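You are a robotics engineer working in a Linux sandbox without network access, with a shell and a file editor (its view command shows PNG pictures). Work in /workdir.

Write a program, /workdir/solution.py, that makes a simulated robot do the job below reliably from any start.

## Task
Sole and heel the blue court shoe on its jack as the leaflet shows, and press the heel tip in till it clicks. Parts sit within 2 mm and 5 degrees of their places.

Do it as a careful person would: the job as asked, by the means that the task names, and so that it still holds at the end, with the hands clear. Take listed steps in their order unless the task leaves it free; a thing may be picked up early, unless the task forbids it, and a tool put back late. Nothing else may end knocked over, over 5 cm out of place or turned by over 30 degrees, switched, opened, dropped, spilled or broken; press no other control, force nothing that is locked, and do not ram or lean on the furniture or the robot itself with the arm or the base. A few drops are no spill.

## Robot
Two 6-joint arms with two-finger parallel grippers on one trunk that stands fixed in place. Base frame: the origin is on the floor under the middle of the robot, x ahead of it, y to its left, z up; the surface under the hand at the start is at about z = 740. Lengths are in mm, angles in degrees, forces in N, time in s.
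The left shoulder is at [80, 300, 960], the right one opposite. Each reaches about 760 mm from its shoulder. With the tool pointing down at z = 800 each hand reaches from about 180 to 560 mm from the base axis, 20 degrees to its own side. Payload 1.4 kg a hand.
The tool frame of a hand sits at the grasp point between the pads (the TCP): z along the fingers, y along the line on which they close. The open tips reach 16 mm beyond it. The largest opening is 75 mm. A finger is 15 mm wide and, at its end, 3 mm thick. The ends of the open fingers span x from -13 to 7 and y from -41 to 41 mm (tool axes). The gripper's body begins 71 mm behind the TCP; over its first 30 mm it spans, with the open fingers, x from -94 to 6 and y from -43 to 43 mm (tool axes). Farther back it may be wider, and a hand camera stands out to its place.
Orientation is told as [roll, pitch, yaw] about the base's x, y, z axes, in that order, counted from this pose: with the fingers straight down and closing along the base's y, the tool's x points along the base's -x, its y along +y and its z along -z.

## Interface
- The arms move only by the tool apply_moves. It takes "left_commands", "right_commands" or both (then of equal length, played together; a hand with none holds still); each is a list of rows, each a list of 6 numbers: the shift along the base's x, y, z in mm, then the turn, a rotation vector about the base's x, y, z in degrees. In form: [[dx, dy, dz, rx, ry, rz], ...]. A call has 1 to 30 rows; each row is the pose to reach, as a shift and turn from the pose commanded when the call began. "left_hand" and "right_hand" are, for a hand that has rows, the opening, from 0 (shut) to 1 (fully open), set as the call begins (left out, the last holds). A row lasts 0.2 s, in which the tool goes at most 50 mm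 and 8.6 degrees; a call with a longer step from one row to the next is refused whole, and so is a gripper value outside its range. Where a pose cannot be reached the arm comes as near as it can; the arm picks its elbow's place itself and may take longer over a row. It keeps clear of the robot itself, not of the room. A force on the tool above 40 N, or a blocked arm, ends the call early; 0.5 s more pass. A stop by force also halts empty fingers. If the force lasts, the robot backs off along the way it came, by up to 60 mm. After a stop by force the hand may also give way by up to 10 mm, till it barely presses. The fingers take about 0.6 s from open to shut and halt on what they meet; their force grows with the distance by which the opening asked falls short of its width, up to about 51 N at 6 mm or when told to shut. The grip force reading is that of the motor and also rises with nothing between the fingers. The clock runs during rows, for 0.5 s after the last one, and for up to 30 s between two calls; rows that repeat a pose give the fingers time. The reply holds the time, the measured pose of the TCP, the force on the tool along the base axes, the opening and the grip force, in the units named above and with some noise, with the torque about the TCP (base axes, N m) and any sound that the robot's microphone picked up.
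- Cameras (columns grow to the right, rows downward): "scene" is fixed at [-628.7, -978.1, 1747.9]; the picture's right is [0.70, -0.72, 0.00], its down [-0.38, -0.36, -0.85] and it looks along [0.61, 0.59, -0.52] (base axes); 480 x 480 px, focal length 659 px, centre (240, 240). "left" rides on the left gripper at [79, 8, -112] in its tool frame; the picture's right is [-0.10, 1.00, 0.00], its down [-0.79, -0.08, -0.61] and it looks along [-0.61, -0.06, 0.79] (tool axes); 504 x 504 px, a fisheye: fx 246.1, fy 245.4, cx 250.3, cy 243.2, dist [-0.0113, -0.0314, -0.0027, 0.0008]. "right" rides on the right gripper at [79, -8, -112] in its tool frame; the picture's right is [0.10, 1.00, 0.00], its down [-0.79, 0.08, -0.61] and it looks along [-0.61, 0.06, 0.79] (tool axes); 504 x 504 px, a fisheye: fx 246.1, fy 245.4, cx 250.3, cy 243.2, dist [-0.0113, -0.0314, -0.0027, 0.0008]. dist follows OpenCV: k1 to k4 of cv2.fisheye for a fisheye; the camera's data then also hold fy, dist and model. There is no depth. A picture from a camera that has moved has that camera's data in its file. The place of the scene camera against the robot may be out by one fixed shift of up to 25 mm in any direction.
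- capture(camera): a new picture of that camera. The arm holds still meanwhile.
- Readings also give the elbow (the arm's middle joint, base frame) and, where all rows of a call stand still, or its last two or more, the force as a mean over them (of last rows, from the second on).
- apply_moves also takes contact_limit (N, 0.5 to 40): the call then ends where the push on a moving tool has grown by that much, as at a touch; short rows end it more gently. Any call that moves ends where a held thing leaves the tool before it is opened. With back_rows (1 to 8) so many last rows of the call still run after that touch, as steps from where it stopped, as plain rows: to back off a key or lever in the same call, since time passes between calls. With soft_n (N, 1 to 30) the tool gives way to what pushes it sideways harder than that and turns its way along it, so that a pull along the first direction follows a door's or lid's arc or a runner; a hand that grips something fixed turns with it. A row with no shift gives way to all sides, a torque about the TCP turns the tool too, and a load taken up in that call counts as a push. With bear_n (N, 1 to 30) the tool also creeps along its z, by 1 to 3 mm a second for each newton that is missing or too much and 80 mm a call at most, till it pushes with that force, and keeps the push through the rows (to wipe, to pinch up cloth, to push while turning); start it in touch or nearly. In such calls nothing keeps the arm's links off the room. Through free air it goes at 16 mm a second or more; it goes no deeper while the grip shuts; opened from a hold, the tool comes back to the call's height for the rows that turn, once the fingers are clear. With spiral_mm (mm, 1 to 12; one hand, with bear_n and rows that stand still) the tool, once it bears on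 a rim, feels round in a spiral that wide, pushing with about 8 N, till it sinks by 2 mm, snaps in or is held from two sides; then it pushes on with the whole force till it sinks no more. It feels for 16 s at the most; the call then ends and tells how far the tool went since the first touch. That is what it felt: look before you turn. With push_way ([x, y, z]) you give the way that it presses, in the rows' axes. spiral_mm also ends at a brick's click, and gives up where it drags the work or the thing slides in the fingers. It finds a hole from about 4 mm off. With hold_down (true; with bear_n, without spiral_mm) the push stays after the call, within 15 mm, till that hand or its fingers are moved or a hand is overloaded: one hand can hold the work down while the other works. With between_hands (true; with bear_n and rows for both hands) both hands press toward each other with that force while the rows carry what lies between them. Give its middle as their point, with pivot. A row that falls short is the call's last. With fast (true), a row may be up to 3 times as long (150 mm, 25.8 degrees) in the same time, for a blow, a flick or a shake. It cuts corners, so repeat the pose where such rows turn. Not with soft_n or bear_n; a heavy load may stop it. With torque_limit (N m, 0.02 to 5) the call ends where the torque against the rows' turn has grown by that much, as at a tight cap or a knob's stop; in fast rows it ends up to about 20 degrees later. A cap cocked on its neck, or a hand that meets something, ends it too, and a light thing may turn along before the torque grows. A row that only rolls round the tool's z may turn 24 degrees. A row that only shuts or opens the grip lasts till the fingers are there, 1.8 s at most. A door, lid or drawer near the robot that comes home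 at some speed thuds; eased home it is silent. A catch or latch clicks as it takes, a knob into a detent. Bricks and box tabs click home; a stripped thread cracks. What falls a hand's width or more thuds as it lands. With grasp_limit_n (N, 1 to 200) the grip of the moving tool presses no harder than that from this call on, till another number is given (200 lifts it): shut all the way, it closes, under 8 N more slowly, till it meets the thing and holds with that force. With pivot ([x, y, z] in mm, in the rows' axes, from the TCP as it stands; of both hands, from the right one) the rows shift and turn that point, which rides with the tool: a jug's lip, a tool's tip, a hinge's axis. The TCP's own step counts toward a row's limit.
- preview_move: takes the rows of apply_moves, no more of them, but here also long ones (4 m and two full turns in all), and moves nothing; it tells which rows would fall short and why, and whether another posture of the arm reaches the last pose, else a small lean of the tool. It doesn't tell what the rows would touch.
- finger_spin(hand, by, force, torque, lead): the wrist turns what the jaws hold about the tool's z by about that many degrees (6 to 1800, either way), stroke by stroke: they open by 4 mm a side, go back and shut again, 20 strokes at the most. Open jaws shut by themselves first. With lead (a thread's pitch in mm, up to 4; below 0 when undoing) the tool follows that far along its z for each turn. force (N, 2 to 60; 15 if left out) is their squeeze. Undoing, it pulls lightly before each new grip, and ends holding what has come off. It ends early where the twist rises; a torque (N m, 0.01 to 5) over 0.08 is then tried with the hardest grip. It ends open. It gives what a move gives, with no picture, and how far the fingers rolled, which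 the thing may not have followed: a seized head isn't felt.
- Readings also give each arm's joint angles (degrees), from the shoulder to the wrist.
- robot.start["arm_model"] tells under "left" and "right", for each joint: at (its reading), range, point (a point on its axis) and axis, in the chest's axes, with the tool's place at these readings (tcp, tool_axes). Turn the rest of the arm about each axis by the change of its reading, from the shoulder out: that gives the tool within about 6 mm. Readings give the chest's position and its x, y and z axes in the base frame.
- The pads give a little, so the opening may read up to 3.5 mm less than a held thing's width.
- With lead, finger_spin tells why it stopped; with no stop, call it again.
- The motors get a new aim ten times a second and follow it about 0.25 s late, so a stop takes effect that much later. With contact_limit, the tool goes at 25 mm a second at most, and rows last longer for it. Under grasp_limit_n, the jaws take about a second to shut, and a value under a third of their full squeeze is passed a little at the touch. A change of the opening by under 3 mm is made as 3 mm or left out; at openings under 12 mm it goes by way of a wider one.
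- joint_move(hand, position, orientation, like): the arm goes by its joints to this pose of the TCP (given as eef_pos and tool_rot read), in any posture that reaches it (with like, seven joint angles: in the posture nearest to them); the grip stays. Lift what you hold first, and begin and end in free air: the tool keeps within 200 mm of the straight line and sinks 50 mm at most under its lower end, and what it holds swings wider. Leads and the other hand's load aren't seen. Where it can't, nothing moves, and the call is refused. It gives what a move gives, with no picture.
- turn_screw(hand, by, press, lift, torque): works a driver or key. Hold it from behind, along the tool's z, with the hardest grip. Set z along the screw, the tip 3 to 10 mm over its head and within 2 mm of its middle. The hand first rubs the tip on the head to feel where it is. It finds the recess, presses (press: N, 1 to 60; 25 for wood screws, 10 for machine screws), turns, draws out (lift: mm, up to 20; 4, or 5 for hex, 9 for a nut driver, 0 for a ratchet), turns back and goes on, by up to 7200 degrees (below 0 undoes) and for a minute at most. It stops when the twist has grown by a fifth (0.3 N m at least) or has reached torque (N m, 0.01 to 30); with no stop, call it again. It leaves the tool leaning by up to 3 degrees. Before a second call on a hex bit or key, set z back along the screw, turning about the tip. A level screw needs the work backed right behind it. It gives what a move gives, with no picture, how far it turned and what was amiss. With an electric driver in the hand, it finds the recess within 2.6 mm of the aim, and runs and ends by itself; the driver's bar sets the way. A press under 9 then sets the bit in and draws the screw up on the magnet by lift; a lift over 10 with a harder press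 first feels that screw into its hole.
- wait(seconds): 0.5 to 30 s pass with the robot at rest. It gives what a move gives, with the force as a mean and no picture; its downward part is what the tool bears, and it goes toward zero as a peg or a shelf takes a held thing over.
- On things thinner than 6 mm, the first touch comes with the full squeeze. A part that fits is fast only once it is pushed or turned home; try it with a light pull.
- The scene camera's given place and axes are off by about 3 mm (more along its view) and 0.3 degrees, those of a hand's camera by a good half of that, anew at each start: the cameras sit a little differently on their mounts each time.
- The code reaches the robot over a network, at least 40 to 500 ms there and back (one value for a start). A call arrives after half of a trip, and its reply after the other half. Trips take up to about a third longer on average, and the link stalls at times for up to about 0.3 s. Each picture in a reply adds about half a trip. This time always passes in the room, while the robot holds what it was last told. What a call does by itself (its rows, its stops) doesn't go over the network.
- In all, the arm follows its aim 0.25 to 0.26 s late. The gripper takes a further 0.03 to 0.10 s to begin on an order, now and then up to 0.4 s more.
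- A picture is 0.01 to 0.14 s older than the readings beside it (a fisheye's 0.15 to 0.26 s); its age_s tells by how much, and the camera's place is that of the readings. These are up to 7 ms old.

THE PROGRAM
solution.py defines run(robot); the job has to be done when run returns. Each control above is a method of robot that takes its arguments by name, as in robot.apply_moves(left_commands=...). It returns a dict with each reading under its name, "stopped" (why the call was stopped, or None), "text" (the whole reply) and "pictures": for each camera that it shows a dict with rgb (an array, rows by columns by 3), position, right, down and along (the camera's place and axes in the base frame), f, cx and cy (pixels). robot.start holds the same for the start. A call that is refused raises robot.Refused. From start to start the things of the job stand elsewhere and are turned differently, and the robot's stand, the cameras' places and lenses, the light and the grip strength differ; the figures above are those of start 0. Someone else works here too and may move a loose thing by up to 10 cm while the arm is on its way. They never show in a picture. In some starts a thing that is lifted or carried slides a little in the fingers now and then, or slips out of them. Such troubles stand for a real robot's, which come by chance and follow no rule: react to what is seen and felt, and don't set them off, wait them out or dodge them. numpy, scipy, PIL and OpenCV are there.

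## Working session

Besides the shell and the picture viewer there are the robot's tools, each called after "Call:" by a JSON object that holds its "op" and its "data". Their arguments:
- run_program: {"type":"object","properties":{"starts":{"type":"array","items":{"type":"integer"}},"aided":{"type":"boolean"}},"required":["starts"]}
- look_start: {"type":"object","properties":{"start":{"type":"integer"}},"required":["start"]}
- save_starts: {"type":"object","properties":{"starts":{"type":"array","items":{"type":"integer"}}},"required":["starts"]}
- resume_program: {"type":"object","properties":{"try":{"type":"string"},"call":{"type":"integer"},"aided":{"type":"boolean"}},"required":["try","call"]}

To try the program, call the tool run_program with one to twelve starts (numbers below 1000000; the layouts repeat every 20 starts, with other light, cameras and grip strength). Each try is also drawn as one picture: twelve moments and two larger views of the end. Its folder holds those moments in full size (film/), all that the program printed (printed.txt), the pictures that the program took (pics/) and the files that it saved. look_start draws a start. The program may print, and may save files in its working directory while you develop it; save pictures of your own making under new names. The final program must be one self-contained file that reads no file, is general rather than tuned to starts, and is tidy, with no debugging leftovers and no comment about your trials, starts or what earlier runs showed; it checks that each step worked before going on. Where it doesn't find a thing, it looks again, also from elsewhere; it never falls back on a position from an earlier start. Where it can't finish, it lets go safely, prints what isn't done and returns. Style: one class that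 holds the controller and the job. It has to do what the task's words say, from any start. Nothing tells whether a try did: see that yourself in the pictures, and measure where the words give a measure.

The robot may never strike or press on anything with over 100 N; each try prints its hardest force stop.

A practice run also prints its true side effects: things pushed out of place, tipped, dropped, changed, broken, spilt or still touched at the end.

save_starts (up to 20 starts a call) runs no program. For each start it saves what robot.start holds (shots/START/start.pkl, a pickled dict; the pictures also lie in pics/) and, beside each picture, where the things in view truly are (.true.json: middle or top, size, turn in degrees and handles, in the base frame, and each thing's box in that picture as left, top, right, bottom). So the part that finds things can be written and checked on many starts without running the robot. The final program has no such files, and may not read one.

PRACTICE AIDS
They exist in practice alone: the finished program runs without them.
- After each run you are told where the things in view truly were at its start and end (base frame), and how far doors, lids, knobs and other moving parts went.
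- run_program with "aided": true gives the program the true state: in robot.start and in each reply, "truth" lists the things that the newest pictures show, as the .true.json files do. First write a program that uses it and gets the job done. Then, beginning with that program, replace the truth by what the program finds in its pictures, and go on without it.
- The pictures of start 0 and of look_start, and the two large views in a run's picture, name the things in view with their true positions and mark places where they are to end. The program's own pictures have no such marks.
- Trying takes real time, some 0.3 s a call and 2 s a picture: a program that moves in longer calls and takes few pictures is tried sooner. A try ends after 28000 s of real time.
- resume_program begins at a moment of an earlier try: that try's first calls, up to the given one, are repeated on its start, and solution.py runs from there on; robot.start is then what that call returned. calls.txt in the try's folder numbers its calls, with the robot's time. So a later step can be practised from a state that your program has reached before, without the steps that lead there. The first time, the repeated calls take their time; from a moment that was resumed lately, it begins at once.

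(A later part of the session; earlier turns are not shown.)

View /workdir/v/hid.png

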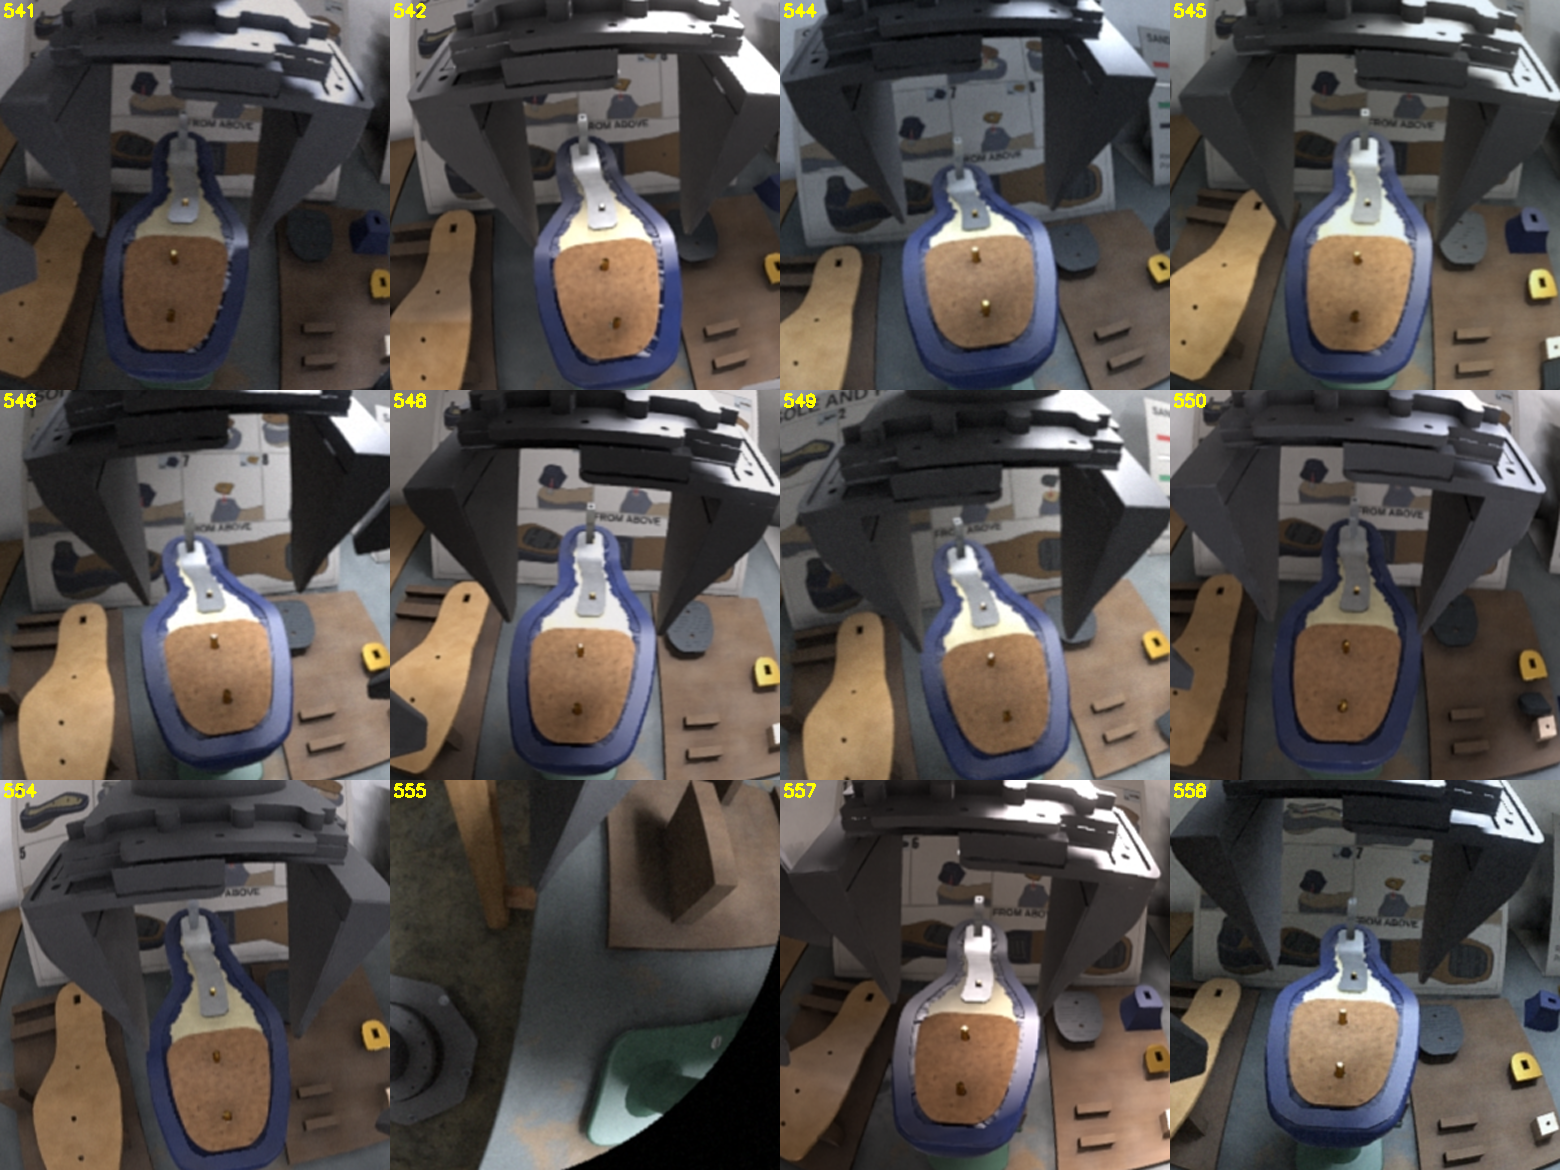

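View /workdir/runs/032_start555/film.png

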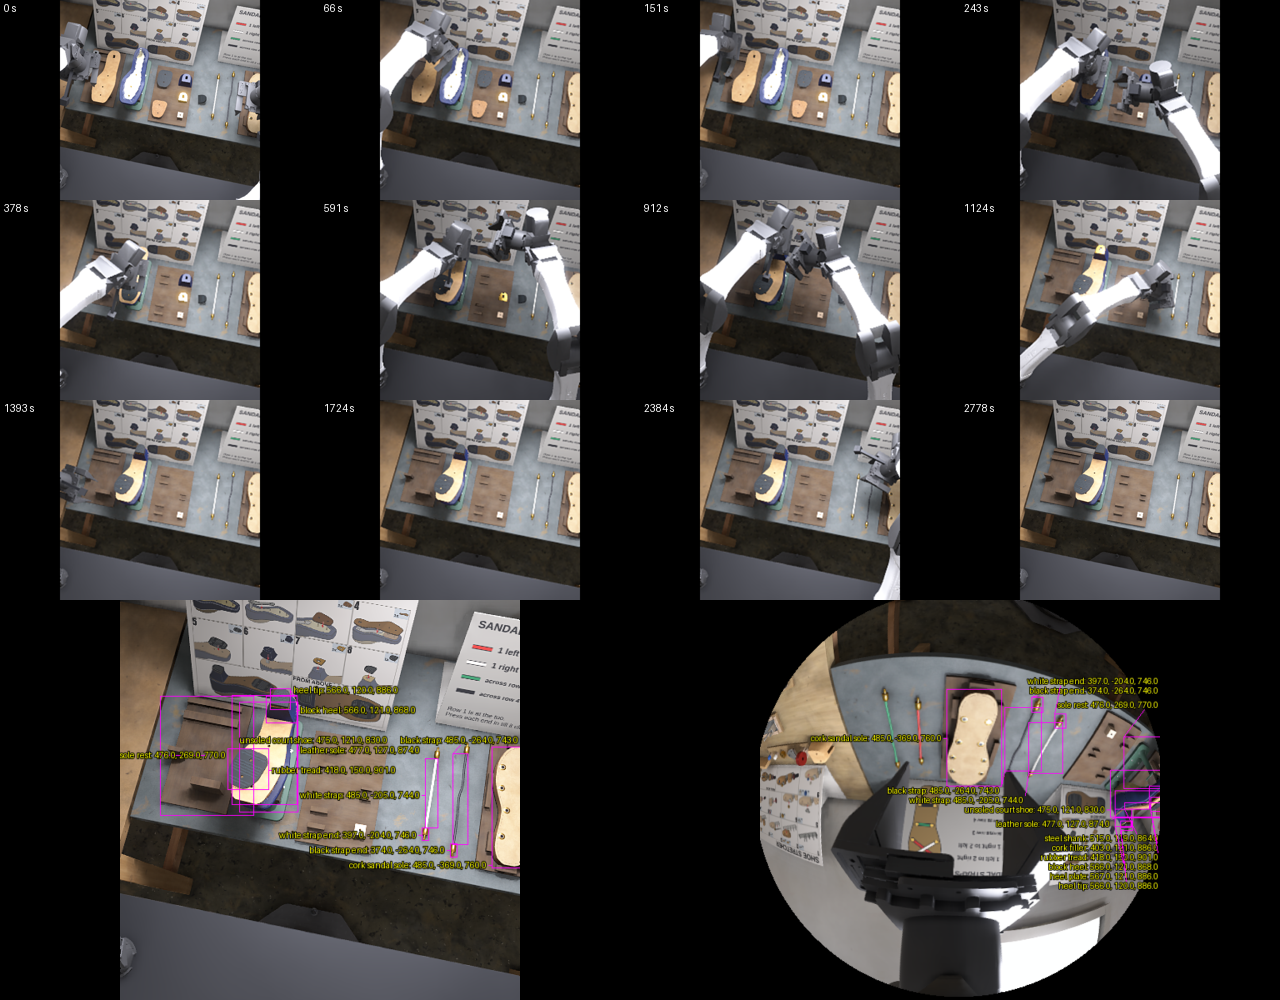

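```bash
cd /workdir && cat /tmp/cl.py | head -30; cat /tmp/m1.py | head -30; grep -n "capture" runs/032_start555/calls.txt | awk -F: '{print $2":"$3}' | cut -c1-90 | sed -n 30,110p
```

```text
import json,glob,sys
run,a,b=sys.argv[1],int(sys.argv[2]),int(sys.argv[3])
P=sorted(p for p in glob.glob(f'/workdir/runs/{run}/pics/*.json') if '/000_' not in p)
L=[l.split() for l in open(f'/workdir/runs/{run}/calls.txt')]
caps=[l[:2] for l in L if 'capture' in l]
print(' | '.join('%s %ss %s %s'%(c[0],c[1].split('.')[0],p.split('_')[-1][0],' '.join('%d'%v for v in json.load(open(p))['position'])) for c,p in list(zip(caps,P)) if a<=int(c[0])<=b))
import sys,glob,json,cv2,numpy as np
run=sys.argv[1]; caps=[int(l.split()[0]) for l in open(f'/workdir/runs/{run}/calls.txt') if 'capture' in l]
P=sorted(p for p in glob.glob(f'/workdir/runs/{run}/pics/*.png') if '/000_' not in p); assert len(P)==len(caps),(len(P),len(caps))
ims=[]
for n in map(int,sys.argv[2:]):
    x=P[caps.index(n)]; j=json.load(open(x[:-4]+'.json')); print(n,x.split('/')[-1],j['position'],j['along']); ims.append(cv2.imread(x)[::-1,::-1].copy()); cv2.putText(ims[-1],str(n),(5,25),0,.8,(0,255,255),2)
ims+=[0*ims[0]]*(-len(ims)%3)
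cv2.imwrite('/workdir/v/a.png',np.vstack([np.hstack(ims[i:i+3]) for i in range(0,len(ims),3)]))
91 185.5 s capture:
93 188.5 s capture:
94 189.2 s capture:
96 191.5 s capture:
97 192.3 s capture:
99 194.6 s capture:
100 195.3 s capture:
102 198.3 s capture:
103 199.2 s capture:
105 201.5 s capture:
106 202.3 s capture:
108 204.2 s capture:
109 204.9 s capture:
112 208.6 s capture:
113 209.6 s capture:
116 217.3 s capture:
118 220.1 s capture:
121 224.2 s capture:
123 227.1 s capture:
126 231.1 s capture:
128 235.5 s capture:
131 243.4 s capture:
132 244.2 s capture:
134 246.1 s capture:
135 246.8 s capture:
137 249.9 s capture:
138 250.6 s capture:
140 252.9 s capture:
141 253.7 s capture:
143 255.5 s capture:
144 256.2 s capture:
147 259.7 s capture:
148 260.1 s capture:
151 267.4 s capture:
153 270.2 s capture:
156 274.2 s capture:
158 276.9 s capture:
161 280.7 s capture:
163 284.9 s capture:
166 291.8 s capture:
167 292.2 s capture:
169 293.7 s capture:
170 294.0 s capture:
174 301.8 s capture:
175 302.2 s capture:
177 304.4 s capture:
178 304.8 s capture:
180 307.0 s capture:
181 307.4 s capture:
184 312.8 s capture:
185 313.2 s capture:
187 315.0 s capture:
188 315.5 s capture:
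190 317.2 s capture:
191 317.7 s capture:
194 321.1 s capture:
195 321.5 s capture:
198 328.4 s capture:
200 331.4 s capture:
203 335.4 s capture:
206 340.7 s capture:
209 344.8 s capture:
211 349.2 s capture:
214 357.6 s capture:
215 358.2 s capture:
217 359.7 s capture:
218 360.3 s capture:
220 363.1 s capture:
221 363.7 s capture:
223 365.6 s capture:
224 366.2 s capture:
226 367.7 s capture:
227 368.5 s capture:
230 371.9 s capture:
231 372.4 s capture:
234 381.1 s capture:
237 390.0 s capture:
239 396.3 s capture:
241 399.1 s capture:
242 405.0 s capture:
245 415.1 s capture:
```

```bash
cd /workdir && python3 /tmp/cl.py 032_start555 225 520; ls runs/032_start555/film
```

```text
226 367s l 509 427 968 | 227 368s l 441 391 939 | 230 371s l 523 531 935 | 231 372s l 494 561 937 | 234 381s l 459 633 866 | 237 390s l 434 587 859 | 239 396s l 400 459 974 | 241 399s l 355 375 959 | 242 405s l 337 509 952 | 245 415s l 436 146 988 | 248 423s l 349 535 937 | 250 428s l 356 663 857 | 252 431s l 274 568 842 | 253 437s l 419 565 899 | 255 439s l 469 633 851 | 257 442s r 382 -57 943 | 260 446s l 397 559 873 | 262 449s r 476 -40 987 | 265 452s r 367 -73 945 | 267 456s r 471 -243 895 | 269 459s r 519 -25 947 | 274 466s r 402 -69 930 | 277 477s r 531 -232 945 | 279 480s r 434 -33 951 | 282 484s r 264 -55 914 | 284 487s l 436 146 982 | 287 491s r 365 -207 938 | 289 495s r 458 22 908 | 292 502s r 490 -97 830 | 294 508s r 404 23 844 | 295 508s r 574 -153 969 | 296 532s r 382 -57 943 | 297 533s r 408 -205 935 | 300 541s r 544 -331 918 | 302 544s r 494 -357 880 | 307 552s r 500 -399 836 | 309 554s r 409 -334 838 | 311 557s r 487 57 983 | 314 561s r 386 68 932 | 316 564s r 528 -88 909 | 319 567s r 428 -179 948 | 321 572s r 270 -176 934 | 324 579s r 363 -354 894 | 325 580s r 286 -306 895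 | 327 581s r 277 -371 840 | 328 582s r 234 -305 866 | 330 584s r 310 -328 906 | 331 585s l 435 146 961 | 333 587s r 312 -399 864 | 334 587s r 224 -340 880 | 336 590s r 430 34 992 | 337 591s r 236 28 927 | 339 593s r 387 -93 930 | 340 593s r 382 -57 943 | 343 597s l 374 113 1010 | 344 598s l 378 171 997 | 347 606s l 294 125 1001 | 349 608s l 417 152 1022 | 351 611s l 440 226 1012 | 352 617s l 325 152 990 | 354 622s l 527 180 979 | 356 625s l 446 186 958 | 359 629s l 556 326 941 | 361 632s l 434 146 954 | 364 636s l 457 180 986 | 366 640s l 242 185 925 | 369 648s l 414 342 897 | 370 648s l 408 126 995 | 372 650s l 414 185 969 | 373 650s r 382 -57 943 | 375 653s l 349 119 980 | 376 654s l 557 313 985 | 378 656s l 434 316 935 | 379 656s l 525 457 906 | 381 659s l 424 282 973 | 382 659s l 255 332 937 | 384 661s l 411 447 917 | 385 661s l 585 439 939 | 387 664s l 416 462 903 | 388 665s l 435 146 947 | 390 667s l 531 575 937 | 391 667s l 444 569 908 | 393 669s l 492 627 916 | 394 670s l 401 542 851 | 396 672s l 437 355 901 | 397 672s r 382 -56 943 | 402 682s l 441 434 864 | 403 683s l 374 364 861 | 405 685s l 449 405 969 | 406 685s l 262 461 922 | 408 688s l 408 564 929 | 409 688s l 366 579 914 | 411 690s l 354 611 892 | 412 690s l 300 562 851 | 414 693s l 435 145 944 | 415 694s r 382 -56 943 | 417 696s l 436 145 971 | 418 696s r 382 -57 943 | 420 699s l 314 27 927 | 421 699s l 310 34 903 | 423 701s l 311 44 887 | 424 702s l 311 45 876 | 427 707s l 312 45 909 | 428 707s l 332 153 1042 | 430 709s l 330 153 1026 | 431 710s r 404 -103 946 | 433 712s l 329 153 1019 | 434 712s r 404 -103 946 | 436 714s l 328 152 1014 | 437 715s r 404 -103 945 | 440 720s l 328 153 1007 | 442 725s r 404 -103 945 | 443 725s l 328 152 1004 | 444 737s r 404 -103 945 | 445 737s l 329 152 1038 | 448 743s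 r 404 -103 945 | 451 750s l 404 254 931 | 452 751s l 404 256 905 | 454 752s l 405 258 892 | 455 753s l 406 258 882 | 466 777s l 406 257 913 | 467 778s l 409 137 1030 | 469 780s l 406 136 1021 | 470 780s r 433 -102 993 | 472 783s l 406 136 1017 | 473 783s r 433 -102 993 | 475 785s l 406 137 1013 | 476 785s r 433 -102 993 | 480 793s l 406 137 1005 | 481 794s r 433 -102 993 | 483 796s l 405 137 986 | 484 796s r 434 -102 993 | 486 799s l 405 137 980 | 487 799s r 434 -101 993 | 489 801s l 406 136 973 | 490 801s r 434 -101 993 | 492 804s l 405 136 970 | 493 804s r 434 -101 993 | 495 806s l 407 135 1001 | 496 807s r 434 -101 994 | 498 809s l 417 46 905 | 499 809s l 416 46 879 | 501 811s l 417 46 863 | 502 812s l 416 47 852 | 505 817s l 417 46 883 | 506 818s l 302 153 1010 | 517 842s l 301 155 1000 | 518 843s r 238 -34 950 | 520 845s l 302 155 993
00_0s.png
01_66s.png
02_151s.png
03_243s.png
04_378s.png
05_591s.png
06_912s.png
07_1124s.png
08_1393s.png
09_1724s.png
10_2384s.png
11_2778s.png
```

```bash
cd /workdir && ls runs/032_start555/pics/*.png | wc -l; grep -c capture runs/032_start555/calls.txt; ls runs/032_start555/pics | head -8; ls runs/032_start555/pics | sort -n | tail -4
sed -i "s#P=sorted(p for p in glob.glob(f'/workdir/runs/{run}/pics/\*.json') if '/000_' not in p)#P=sorted((p for p in glob.glob(f'/workdir/runs/{run}/pics/*.json') if '/000_' not in p),key=lambda p:int(p.split('/')[-1].split('_')[0]))#" /tmp/cl.py
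sed -i "s#P=sorted(p for p in glob.glob(f'/workdir/runs/{run}/pics/\*.png') if '/000_' not in p)#P=sorted((p for p in glob.glob(f'/workdir/runs/{run}/pics/*.png') if '/000_' not in p),key=lambda p:int(p.split('/')[-1].split('_')[0]))#" /tmp/m1.py
python3 /tmp/cl.py 032_start555 225 520
```

```text
610
607
000_left.json
000_left.png
000_right.json
000_right.png
000_scene.json
000_scene.png
003_left.json
003_left.png
1322_left.json
1322_left.png
1324_left.json
1324_left.png
226 367s l 301 154 984 | 227 368s r 238 -35 950 | 230 371s l 301 153 1017 | 231 372s r 238 -35 950 | 234 381s l 397 -42 882 | 237 390s r 520 -61 916 | 239 396s r 528 -185 856 | 241 399s r 429 -69 856 | 242 405s r 429 -69 856 | 245 415s l 396 -45 891 | 248 423s r 484 -68 914 | 250 428s r 510 -163 877 | 252 431s r 459 -81 874 | 253 437s r 459 -81 874 | 255 439s r 414 -79 915 | 257 442s r 412 -77 903 | 260 446s r 411 -76 887 | 262 449s r 411 -77 877 | 265 452s r 411 -77 909 | 267 456s r 334 10 924 | 269 459s r 331 9 896 | 274 466s r 333 9 910 | 277 477s l 329 25 913 | 279 480s l 326 32 886 | 282 484s l 329 39 871 | 284 487s l 329 39 861 | 287 491s l 329 40 893 | 289 495s l 441 147 1008 | 292 502s r 471 -83 995 | 294 508s r 452 10 1075 | 295 508s l 424 153 1047 | 296 532s l 424 153 1048 | 297 533s r 452 11 1075 | 300 541s l 328 40 906 | 302 544s l 329 41 880 | 307 552s l 330 41 891 | 309 554s l 312 27 866 | 311 557s l 308 34 848 | 314 561s l 311 41 833 | 316 564s l 310 41 823 | 319 567s l 310 41 856 | 321 572s l 427 147 987 | 324 579s l 425 148 971 | 325 580s r 557 -110 972 | 327 581s l 426 146 967 | 328 582s r 557 -110 972 | 330 584s l 426 146 963 | 331 585s r 557 -110 973 | 333 587s l 426 145 954 | 334 587s r 557 -110 973 | 336 590s l 426 143 926 | 337 591s r 557 -110 973 | 339 593s l 426 144 925 | 340 593s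 r 557 -110 973 | 343 597s l 427 144 954 | 344 598s r 557 -110 973 | 347 606s l 532 114 989 | 349 608s l 542 214 998 | 351 611s l 485 114 963 | 352 617s l 485 114 964 | 354 622s l 328 -48 892 | 356 625s l 328 -45 865 | 359 629s l 330 -44 852 | 361 632s l 329 -45 841 | 364 636s l 330 -44 873 | 366 640s l 442 146 996 | 369 648s l 442 148 981 | 370 648s r 437 -49 897 | 372 650s l 442 146 974 | 373 650s r 437 -49 897 | 375 653s l 443 148 970 | 376 654s r 437 -49 897 | 378 656s l 443 148 966 | 379 656s r 437 -49 897 | 381 659s l 441 146 964 | 382 659s r 437 -49 897 | 384 661s l 441 147 969 | 385 661s r 437 -49 897 | 387 664s l 442 147 967 | 388 665s r 437 -49 897 | 390 667s l 442 147 965 | 391 667s r 437 -49 897 | 393 669s l 440 146 963 | 394 670s r 438 -49 897 | 396 672s l 440 146 969 | 397 672s r 438 -48 897 | 402 682s l 442 147 966 | 403 683s r 438 -48 897 | 405 685s l 442 146 964 | 406 685s r 438 -48 897 | 408 688s l 441 146 963 | 409 688s r 438 -48 897 | 411 690s l 441 147 968 | 412 690s r 438 -48 897 | 414 693s l 443 147 968 | 415 694s r 438 -48 897 | 417 696s l 444 146 965 | 418 696s r 438 -48 897 | 420 699s l 444 146 964 | 421 699s r 438 -48 897 | 423 701s l 444 146 968 | 424 702s r 438 -48 897 | 427 707s l 442 149 968 | 428 707s r 438 -48 897 | 430 709s l 443 148 965 | 431 710s r 438 -48 897 | 433 712s l 441 147 963 | 434 712s r 439 -48 897 | 436 714s l 440 148 969 | 437 715s r 439 -48 897 | 440 720s r 551 -99 961 | 442 725s r 522 -10 1081 | 443 725s l 441 148 1013 | 444 737s l 441 148 1013 | 445 737s r 522 -11 1081 | 448 743s l 442 148 999 | 451 750s l 441 146 983 | 452 751s r 483 -70 890 | 454 752s l 442 145 975 | 455 753s r 483 -70 890 | 466 777s l 443 146 970 | 467 778s r 484 -70 890 | 469 780s l 442 147 965 | 470 780s r 484 -70 890 | 472 783s l 441 148 962 | 473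 783s r 484 -70 890 | 475 785s l 441 148 968 | 476 785s r 484 -70 890 | 480 793s l 441 148 967 | 481 794s r 484 -70 889 | 483 796s l 442 147 964 | 484 796s r 484 -70 889 | 486 799s l 441 148 963 | 487 799s r 484 -70 889 | 489 801s l 441 147 970 | 490 801s r 484 -70 889 | 492 804s l 441 148 966 | 493 804s r 484 -70 889 | 495 806s l 441 147 963 | 496 807s r 484 -70 889 | 498 809s l 441 146 963 | 499 809s r 484 -70 889 | 501 811s l 440 147 967 | 502 812s r 484 -70 889 | 505 817s l 443 148 968 | 506 818s r 484 -70 889 | 517 842s l 443 149 969 | 518 843s r 484 -69 889 | 520 845s l 443 147 964
```

```bash
cd /workdir && python3 /tmp/m1.py 032_start555 230 265 269 289 295 296 321 343 347
```

```text
230 265_left.png [301.7, 153.9, 1017.3] [0.8005, -0.1814, -0.5713]
265 304_right.png [411.6, -77.2, 909.1] [0.7965, 0.0738, -0.6002]
269 308_right.png [331.0, 9.0, 896.9] [0.793, 0.0823, -0.6036]
289 329_left.png [441.2, 147.7, 1008.2] [0.8003, -0.1217, -0.5871]
295 336_left.png [424.3, 153.4, 1047.7] [0.8139, -0.1257, -0.5672]
296 337_left.png [424.2, 153.4, 1048.2] [0.8146, -0.1257, -0.5663]
321 364_left.png [427.5, 147.2, 987.8] [0.9428, -0.1375, -0.3037]
343 387_left.png [427.7, 144.4, 954.2] [0.9449, -0.1409, -0.2953]
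347 391_left.png [532.2, 114.9, 989.9] [0.4095, 0.5752, -0.7082]
```

View /workdir/v/a.png

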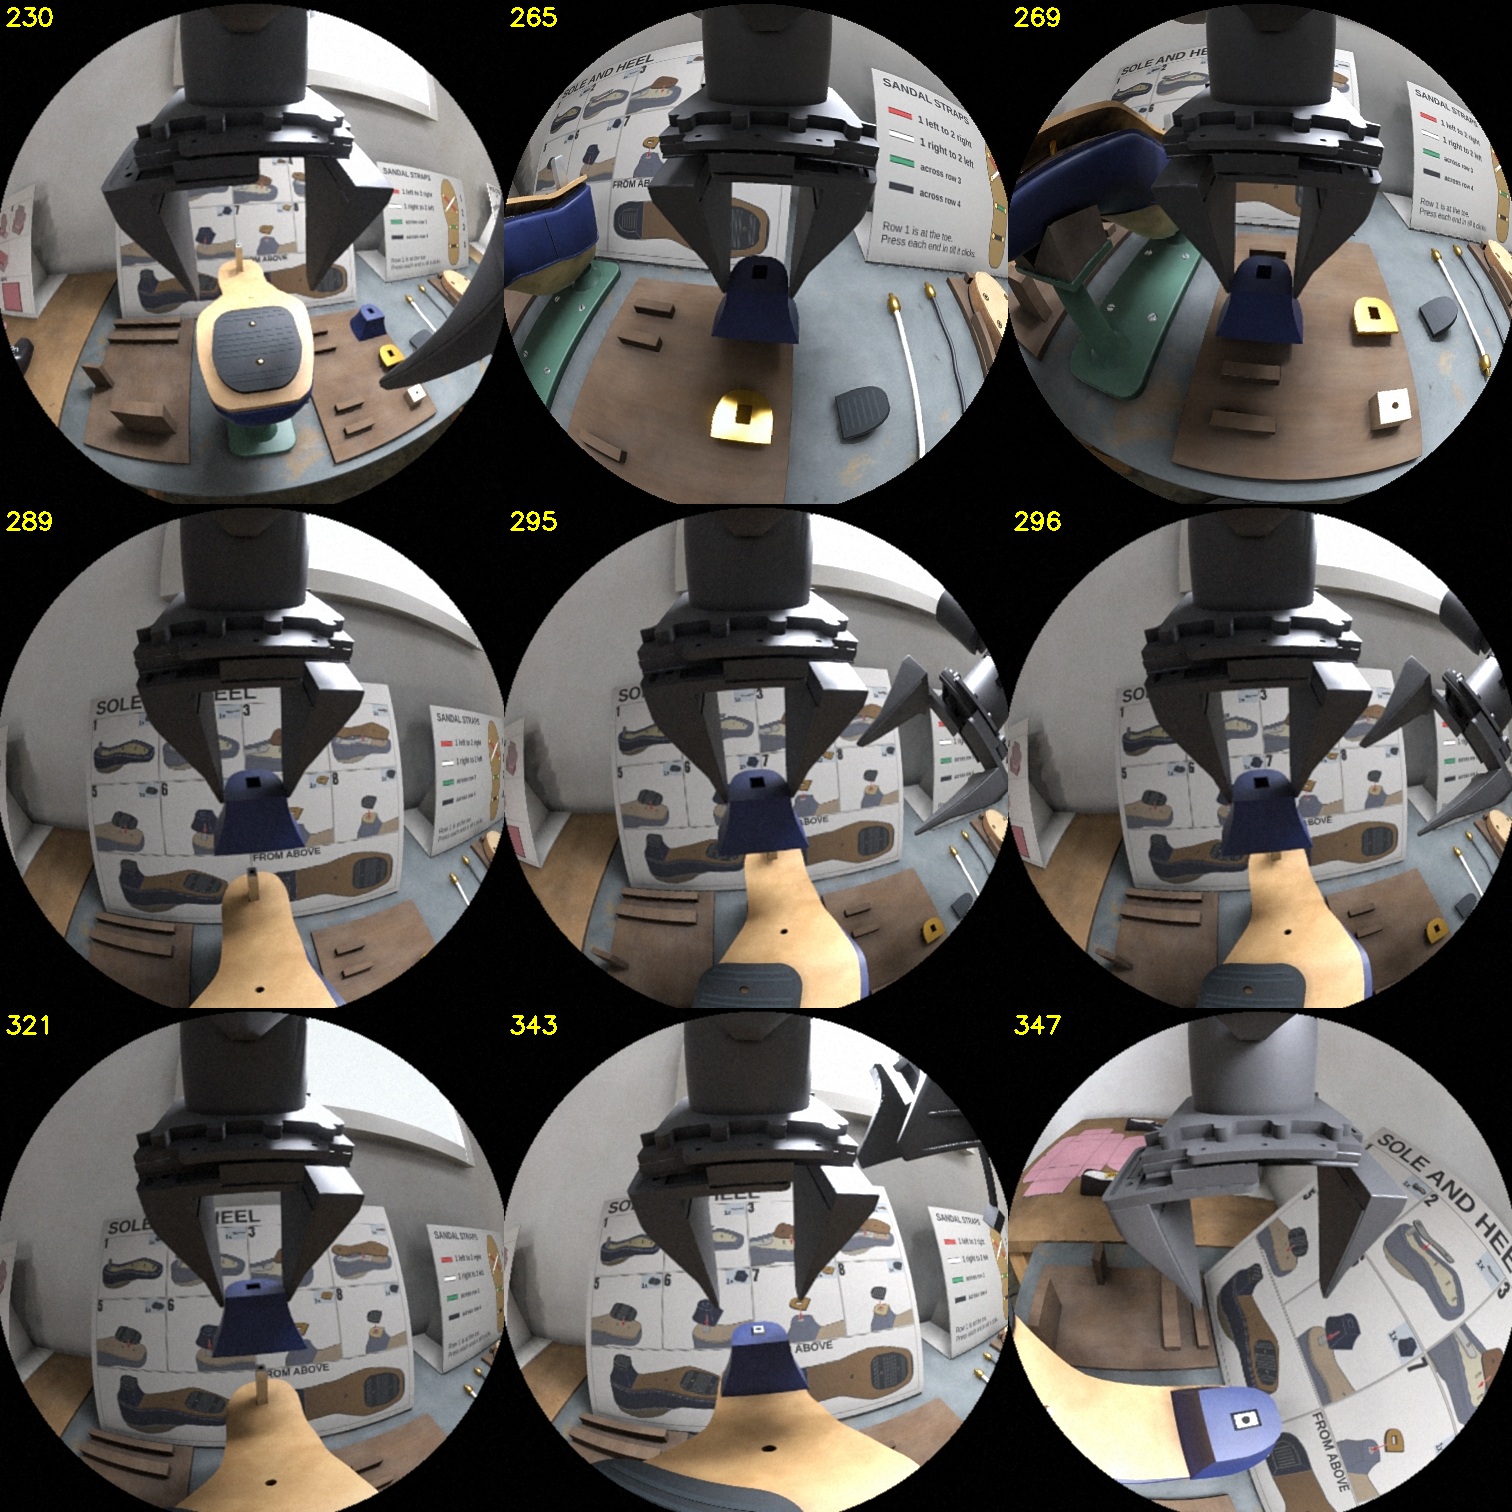

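```bash
cd /workdir && sed -n 229,258p runs/032_start555/calls.txt | cut -c1-230; python3 /tmp/m1.py 032_start555 231 234 237 241 245 248 255 267 277
```

```text
229 371.8 s apply_moves
230 371.9 s capture
231 372.4 s capture
232 377.9 s apply_moves
233 381.0 s apply_moves
234 381.1 s capture
235 386.6 s apply_moves
236 389.9 s apply_moves
237 390.0 s capture
238 396.2 s apply_moves
239 396.3 s capture
240 399.0 s apply_moves
241 399.1 s capture
242 405.0 s capture
243 409.9 s apply_moves
244 414.9 s apply_moves
245 415.1 s capture
246 420.2 s apply_moves
247 423.5 s apply_moves
248 423.7 s capture
249 428.8 s apply_moves
250 428.9 s capture
251 431.6 s apply_moves
252 431.7 s capture
253 437.2 s capture
254 439.3 s apply_moves
255 439.5 s capture
256 442.1 s apply_moves
257 442.3 s capture
258 443.7 s apply_moves
231 266_right.png [238.4, -35.1, 950.0] [0.3267, 0.945, -0.0149]
234 270_left.png [397.2, -42.2, 882.8] [0.908, -0.1183, -0.402]
237 273_right.png [520.7, -61.0, 916.2] [0.1757, -0.4923, -0.8525]
241 278_right.png [429.7, -69.5, 856.1] [0.7973, 0.4997, -0.3387]
245 282_left.png [396.7, -45.3, 891.2] [0.9109, -0.1179, -0.3954]
248 286_right.png [484.3, -68.1, 914.0] [0.4653, -0.4174, -0.7805]
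255 293_right.png [414.1, -79.6, 915.7] [0.7958, 0.0748, -0.6009]
267 306_right.png [334.5, 10.1, 924.1] [0.8027, 0.0947, -0.5887]
277 317_left.png [329.7, 25.5, 913.0] [0.8327, -0.1094, -0.5429]
```

View /workdir/v/a.png

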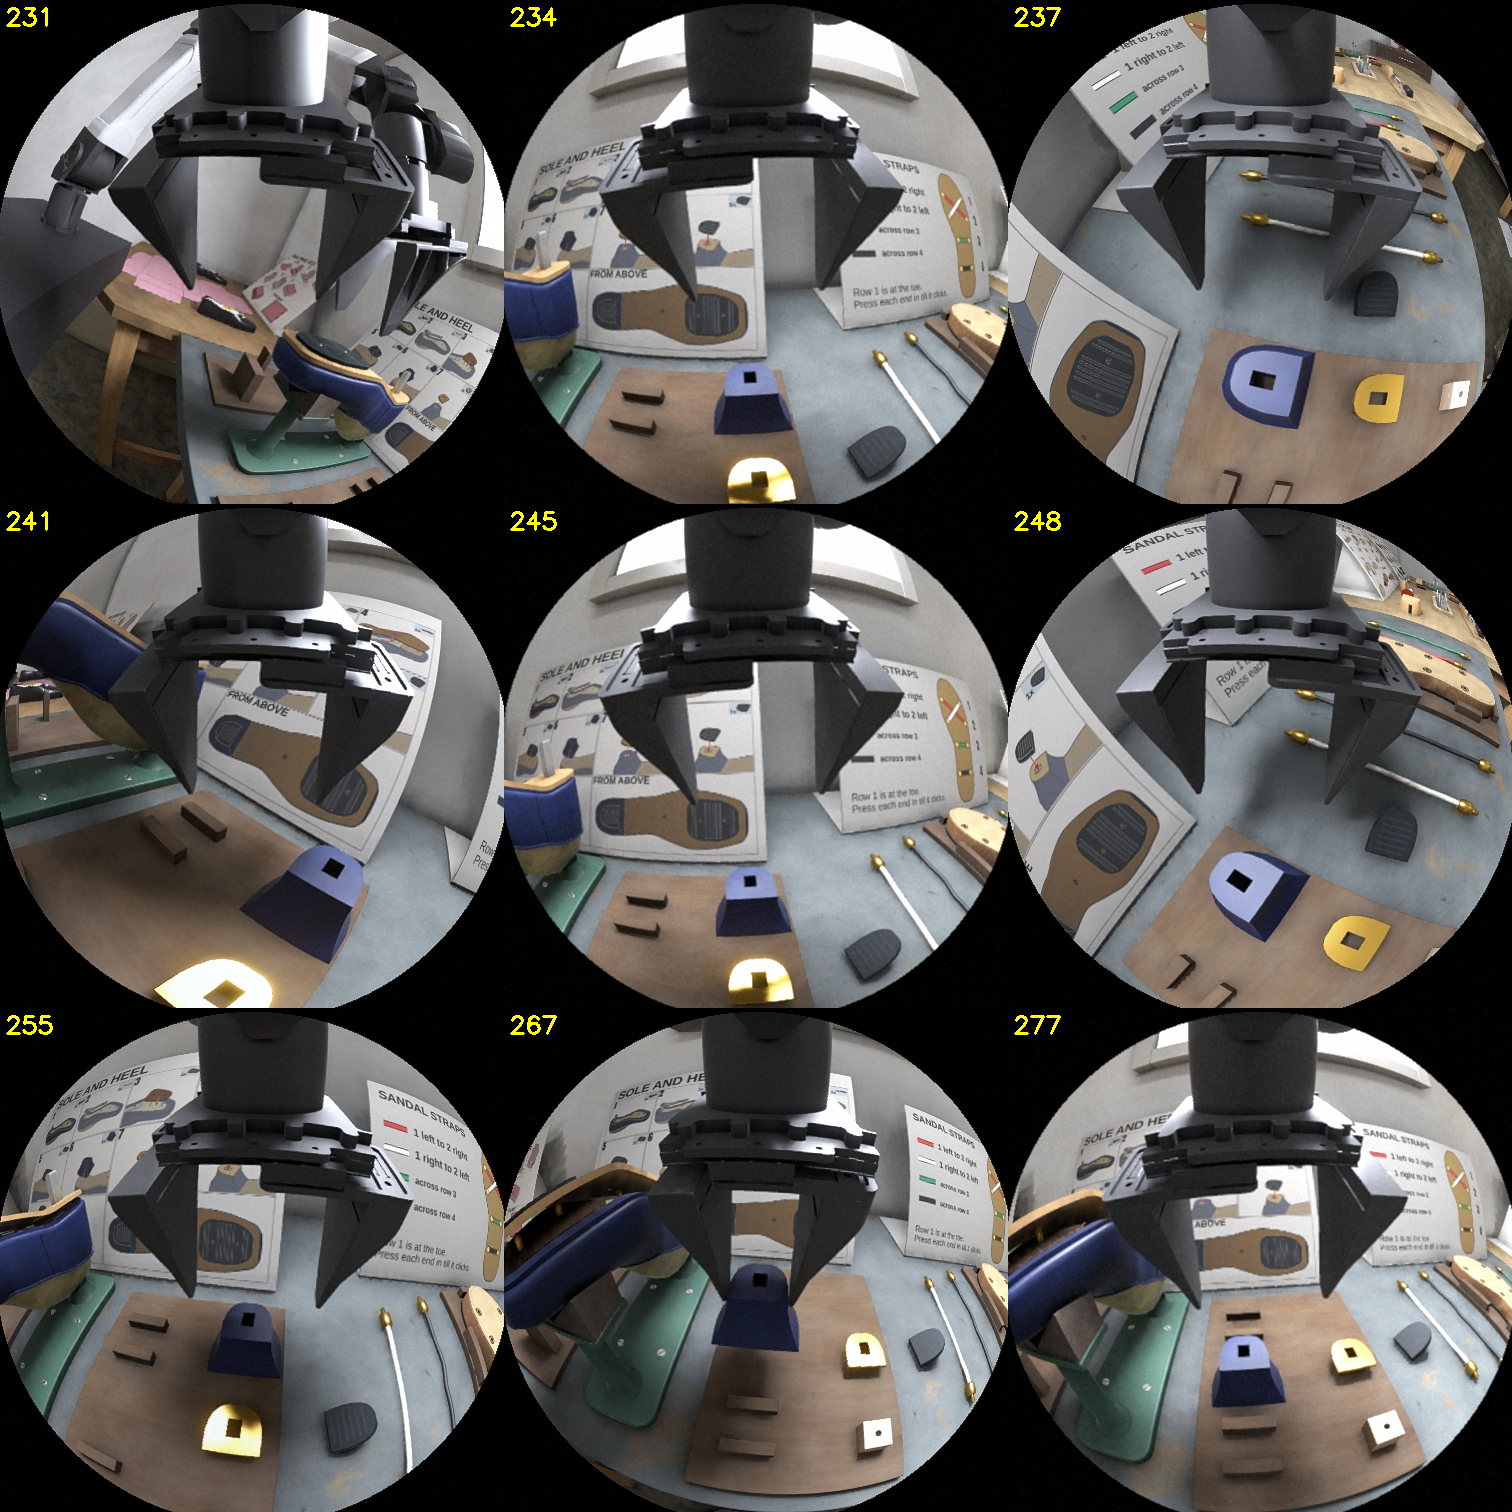

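```bash
cd /workdir && python3 /tmp/m1.py 032_start555 242 245 250 252 253 255; grep -n "def " solution.py | sed -n 1,200p | awk -F'def ' '{printf "%s%s | ", $1, $2}' | sed 's/  */ /g' | cut -c1-7000
```

```text
242 279_right.png [429.6, -69.5, 856.3] [0.7973, 0.4997, -0.3386]
245 282_left.png [396.7, -45.3, 891.2] [0.9109, -0.1179, -0.3954]
250 288_right.png [510.7, -163.1, 877.8] [0.3389, 0.8673, -0.3646]
252 290_right.png [459.1, -81.2, 874.9] [0.8768, 0.223, -0.426]
253 291_right.png [459.1, -81.2, 874.8] [0.8767, 0.2229, -0.4262]
255 293_right.png [414.1, -79.6, 915.7] [0.7958, 0.0748, -0.6009]
23:unit(v): | 27:skew(v): | 31:frame(position=(0, 0, 0), axes=np.eye(3)): | 38:turn(axis, degrees): | 43:inverse(T): | 48:carry(T, points): | 54:screw(twist): | 61:adjoint(T): | 66:rotation_vector(T): | 70:twist_of(T): | 74:tilt(T): | 78:heading(T): | 82:spread(shift, degrees): | 99:arm_chain(hand, q): | 114:arm_joints(hand, T): | 130:joint_room(q): | 134:joint_twists(points, axes): | 138:gravity_torques(T, points, axes): | 144:read_joints(hand, reply): | 228:arch(x): | 232:ring(outline, z, arched=False): | 242:circle(x, y, radius): | 247:rectangle(a, b): | 251:dee(front, middle, back, half, front_half, power, inset=0): | 257:upward(corners): | 262:solid(rings, weights, kind=BOLD): | 277:marking(corners, weight=1., side=1): | 283:mesh(pieces): | 300:holes(name, outlines, arched): | 305:shape(name): | 336:finger_rings(opening, side): | 342:finger_mesh(opening): | 346:core_of(name): | 351:size_of(name): | 368:prepare(picture): | 377:project(view, points): | 384:sample(image, pixels): | 389:in_picture(view, pixels): | 395:behind(points, triangles, slack=1.2): | 404:covered(view, points, name=None): | 420:outline(view, name, shape_, pose): | 442:match(view, edge, reach): | 472:evidence(view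, name, body, pose, reach): | 488:refine(views, name, body, pose, doubt, reaches=(2.2, 1.5, 1.1, 1)): | 499:blurred(view, width): | 506:standing_out(name, step): | 510:contrast(view, name, pose, twists, width): | 523:blur_of(view, name, pose, doubt): | 530:close_in(view, name, pose, doubt, random): | 544:search(view, name, pose, doubt, random, tries=3): | 554:doubt_about(name, pose, shift, degrees): | 560:pin_ridge(view, pose): | 574:weigh(views, name, pose): | 589:blobs(views, name, grid, free): | 609:silhouette(views, name, poses, width): | 631:trial_turns(name, square, random, count=4000): | 640:stance_turns(name, pose): | 646:variants(name, pose, kind, random): | 657:anneal(views, name, spot, poses, random): | 704:box_distance(name, T, points): | 715:finger_points(opening, count=3): | 723:finger_distance(points, opening): | 730:hand_balls(hand): | 736:arm_balls(hand, q, riding): | 747:ball_distance(points, centres, radii): | 752:arm_gap(first, second): | 770:pointing(lean, band): | 779:grips_of(name): | 794:rise(T): | 799:guide_points(name): | 838: __init__(self, robot): | 858: errors(self, hand, q): | 864: tool(self, hand): | 872: eye(self, hand): | 879: locate(self, name): | 887: pose(self, name): | 890: middle(self, name): | 893: relation(self, origin, name): | 898: absorb(self, relation, pose, curvature, pull=np.zeros(6)): | 912: loosen(self, name, shift, degrees): | 916: put(self, name, pose, doubt): | 923: hand_over(self, name, hand): | 934: expect(self, name, pose, shift, degrees, origin=None): | 939: note(self, reply): | 958: stage(self, view, hand, tool=None): | 971: observe(self, view, hand, name, loose=False): | 994: trust_fit(self, view, hand, name, fit, floor): | 999: observe_fingers(self, view, hand): | 1007: judge(self, views, name, pose): | 1023: identify(self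, name, spots, square=False, hints=()): | 1036: detect(self, views, name, middle, reach, square=False, blanks=()): | 1052: true_joints(self, hand): | 1057: obstacles(self): | 1060: distance(self, points, names): | 1063: riding(self, hand): | 1069: arm(self, hand, T=None): | 1073: free_space(self, centres, radii): | 1077: clearance(self, hand, q): | 1082: room(self, hand, q): | 1086: route(self, hand, goal): | 1091: free(a, b): | 1096: length(*corners): | 1118: readings_for(self, hand, T): | 1123: send(self, hand, aims, opening=None): | 1146: anchor(self, hand): | 1155: check_grip(self): | 1161: set_fingers(self, hand, opening): | 1164: try_travel(self, hand, goal, opening=None): | 1178: travel(self, hand, goal, opening=None): | 1182: park(self, hand): | 1188: make_way_for(self, hand): | 1194: slide(self, hand, goal, step=6): | 1203: back_off(self, hand, way): | 1206: glide(self, hand, goal, way=Z): | 1220: settle(self, hand, goal, miss, way=Z): | 1229: look(self, hand, loose=None): | 1240: inspect(self, name): | 1248: check_pin(self, views): | 1256: viewpoints(self, hand, target, way, distance, count=1): | 1276: view(self, hand, target, way, distance): | 1283: information(self, hand, T, name): | 1290: watch(self, name, base, sweep): | 1306: find_shoe(self): | 1325: accept(self, name, fit): | 1328: rest_level(self, name): | 1340: survey_side(self, hand): | 1356: survey(self): | 1368: place_fixtures(self): | 1379: look_round(self, place, ways, distance, obstacle, pose): | 1389: recognise(self, name, guess, views): | 1399: confirm(self, name, guess): | 1411: find(self, name): | 1433: find_in_hand(self, name): | 1447: finger_gaps(self, name, pose, grips): | 1455: repeats(self, hand, T): | 1460: grip_costs(self, hand, name, grips, pose, lift, slack=0): | 1474: stops(self, name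): | 1490: targets(self, name): | 1503: onward(self, hand, name, grips, targets, slack=0): | 1507: meeting(self, name, giver, grip, width, onward): | 1534: choose_pick(self, name): | 1548: slant(self, name, T, opening): | 1555: strokes(self, name): | 1574: choose_rake(self, name): | 1604: close_on(self, name, hand, grip, width, way, slant): | 1606: goal(back=0 * Z): | 1609: miss(): | 1631: pick(self, name, hand, grip, width): | 1656: rake(self, name, hand, T, stroke): | 1658: goal(shift=0 * Z): | 1661: miss(): | 1678: fetch(self, name): | 1692: release(self, name): | 1699: set_down(self, name, pose): | 1710: pass_on(self, name): | 1728: put_aside(self, name): | 1744: offsets(self, name, base='shoe', seat=np.eye(4)): | 1749: in_place(self, name): | 1753: overhang(self, name): | 1758: thread(self, name, lift, goal, offsets): | 1760: miss(): | 1787: fit(self, name, base, seat): | 1789: goal(shift): | 1792: offsets(): | 1822: push(self, hand, forces): | 1835: press(self, hand): | 1845: retreat(self): | 1851: advance(self, name): | 1863: mount(self, name): | 1885: clear_hands(self): | 1893: work(self): | 1904:run(robot): | 
```

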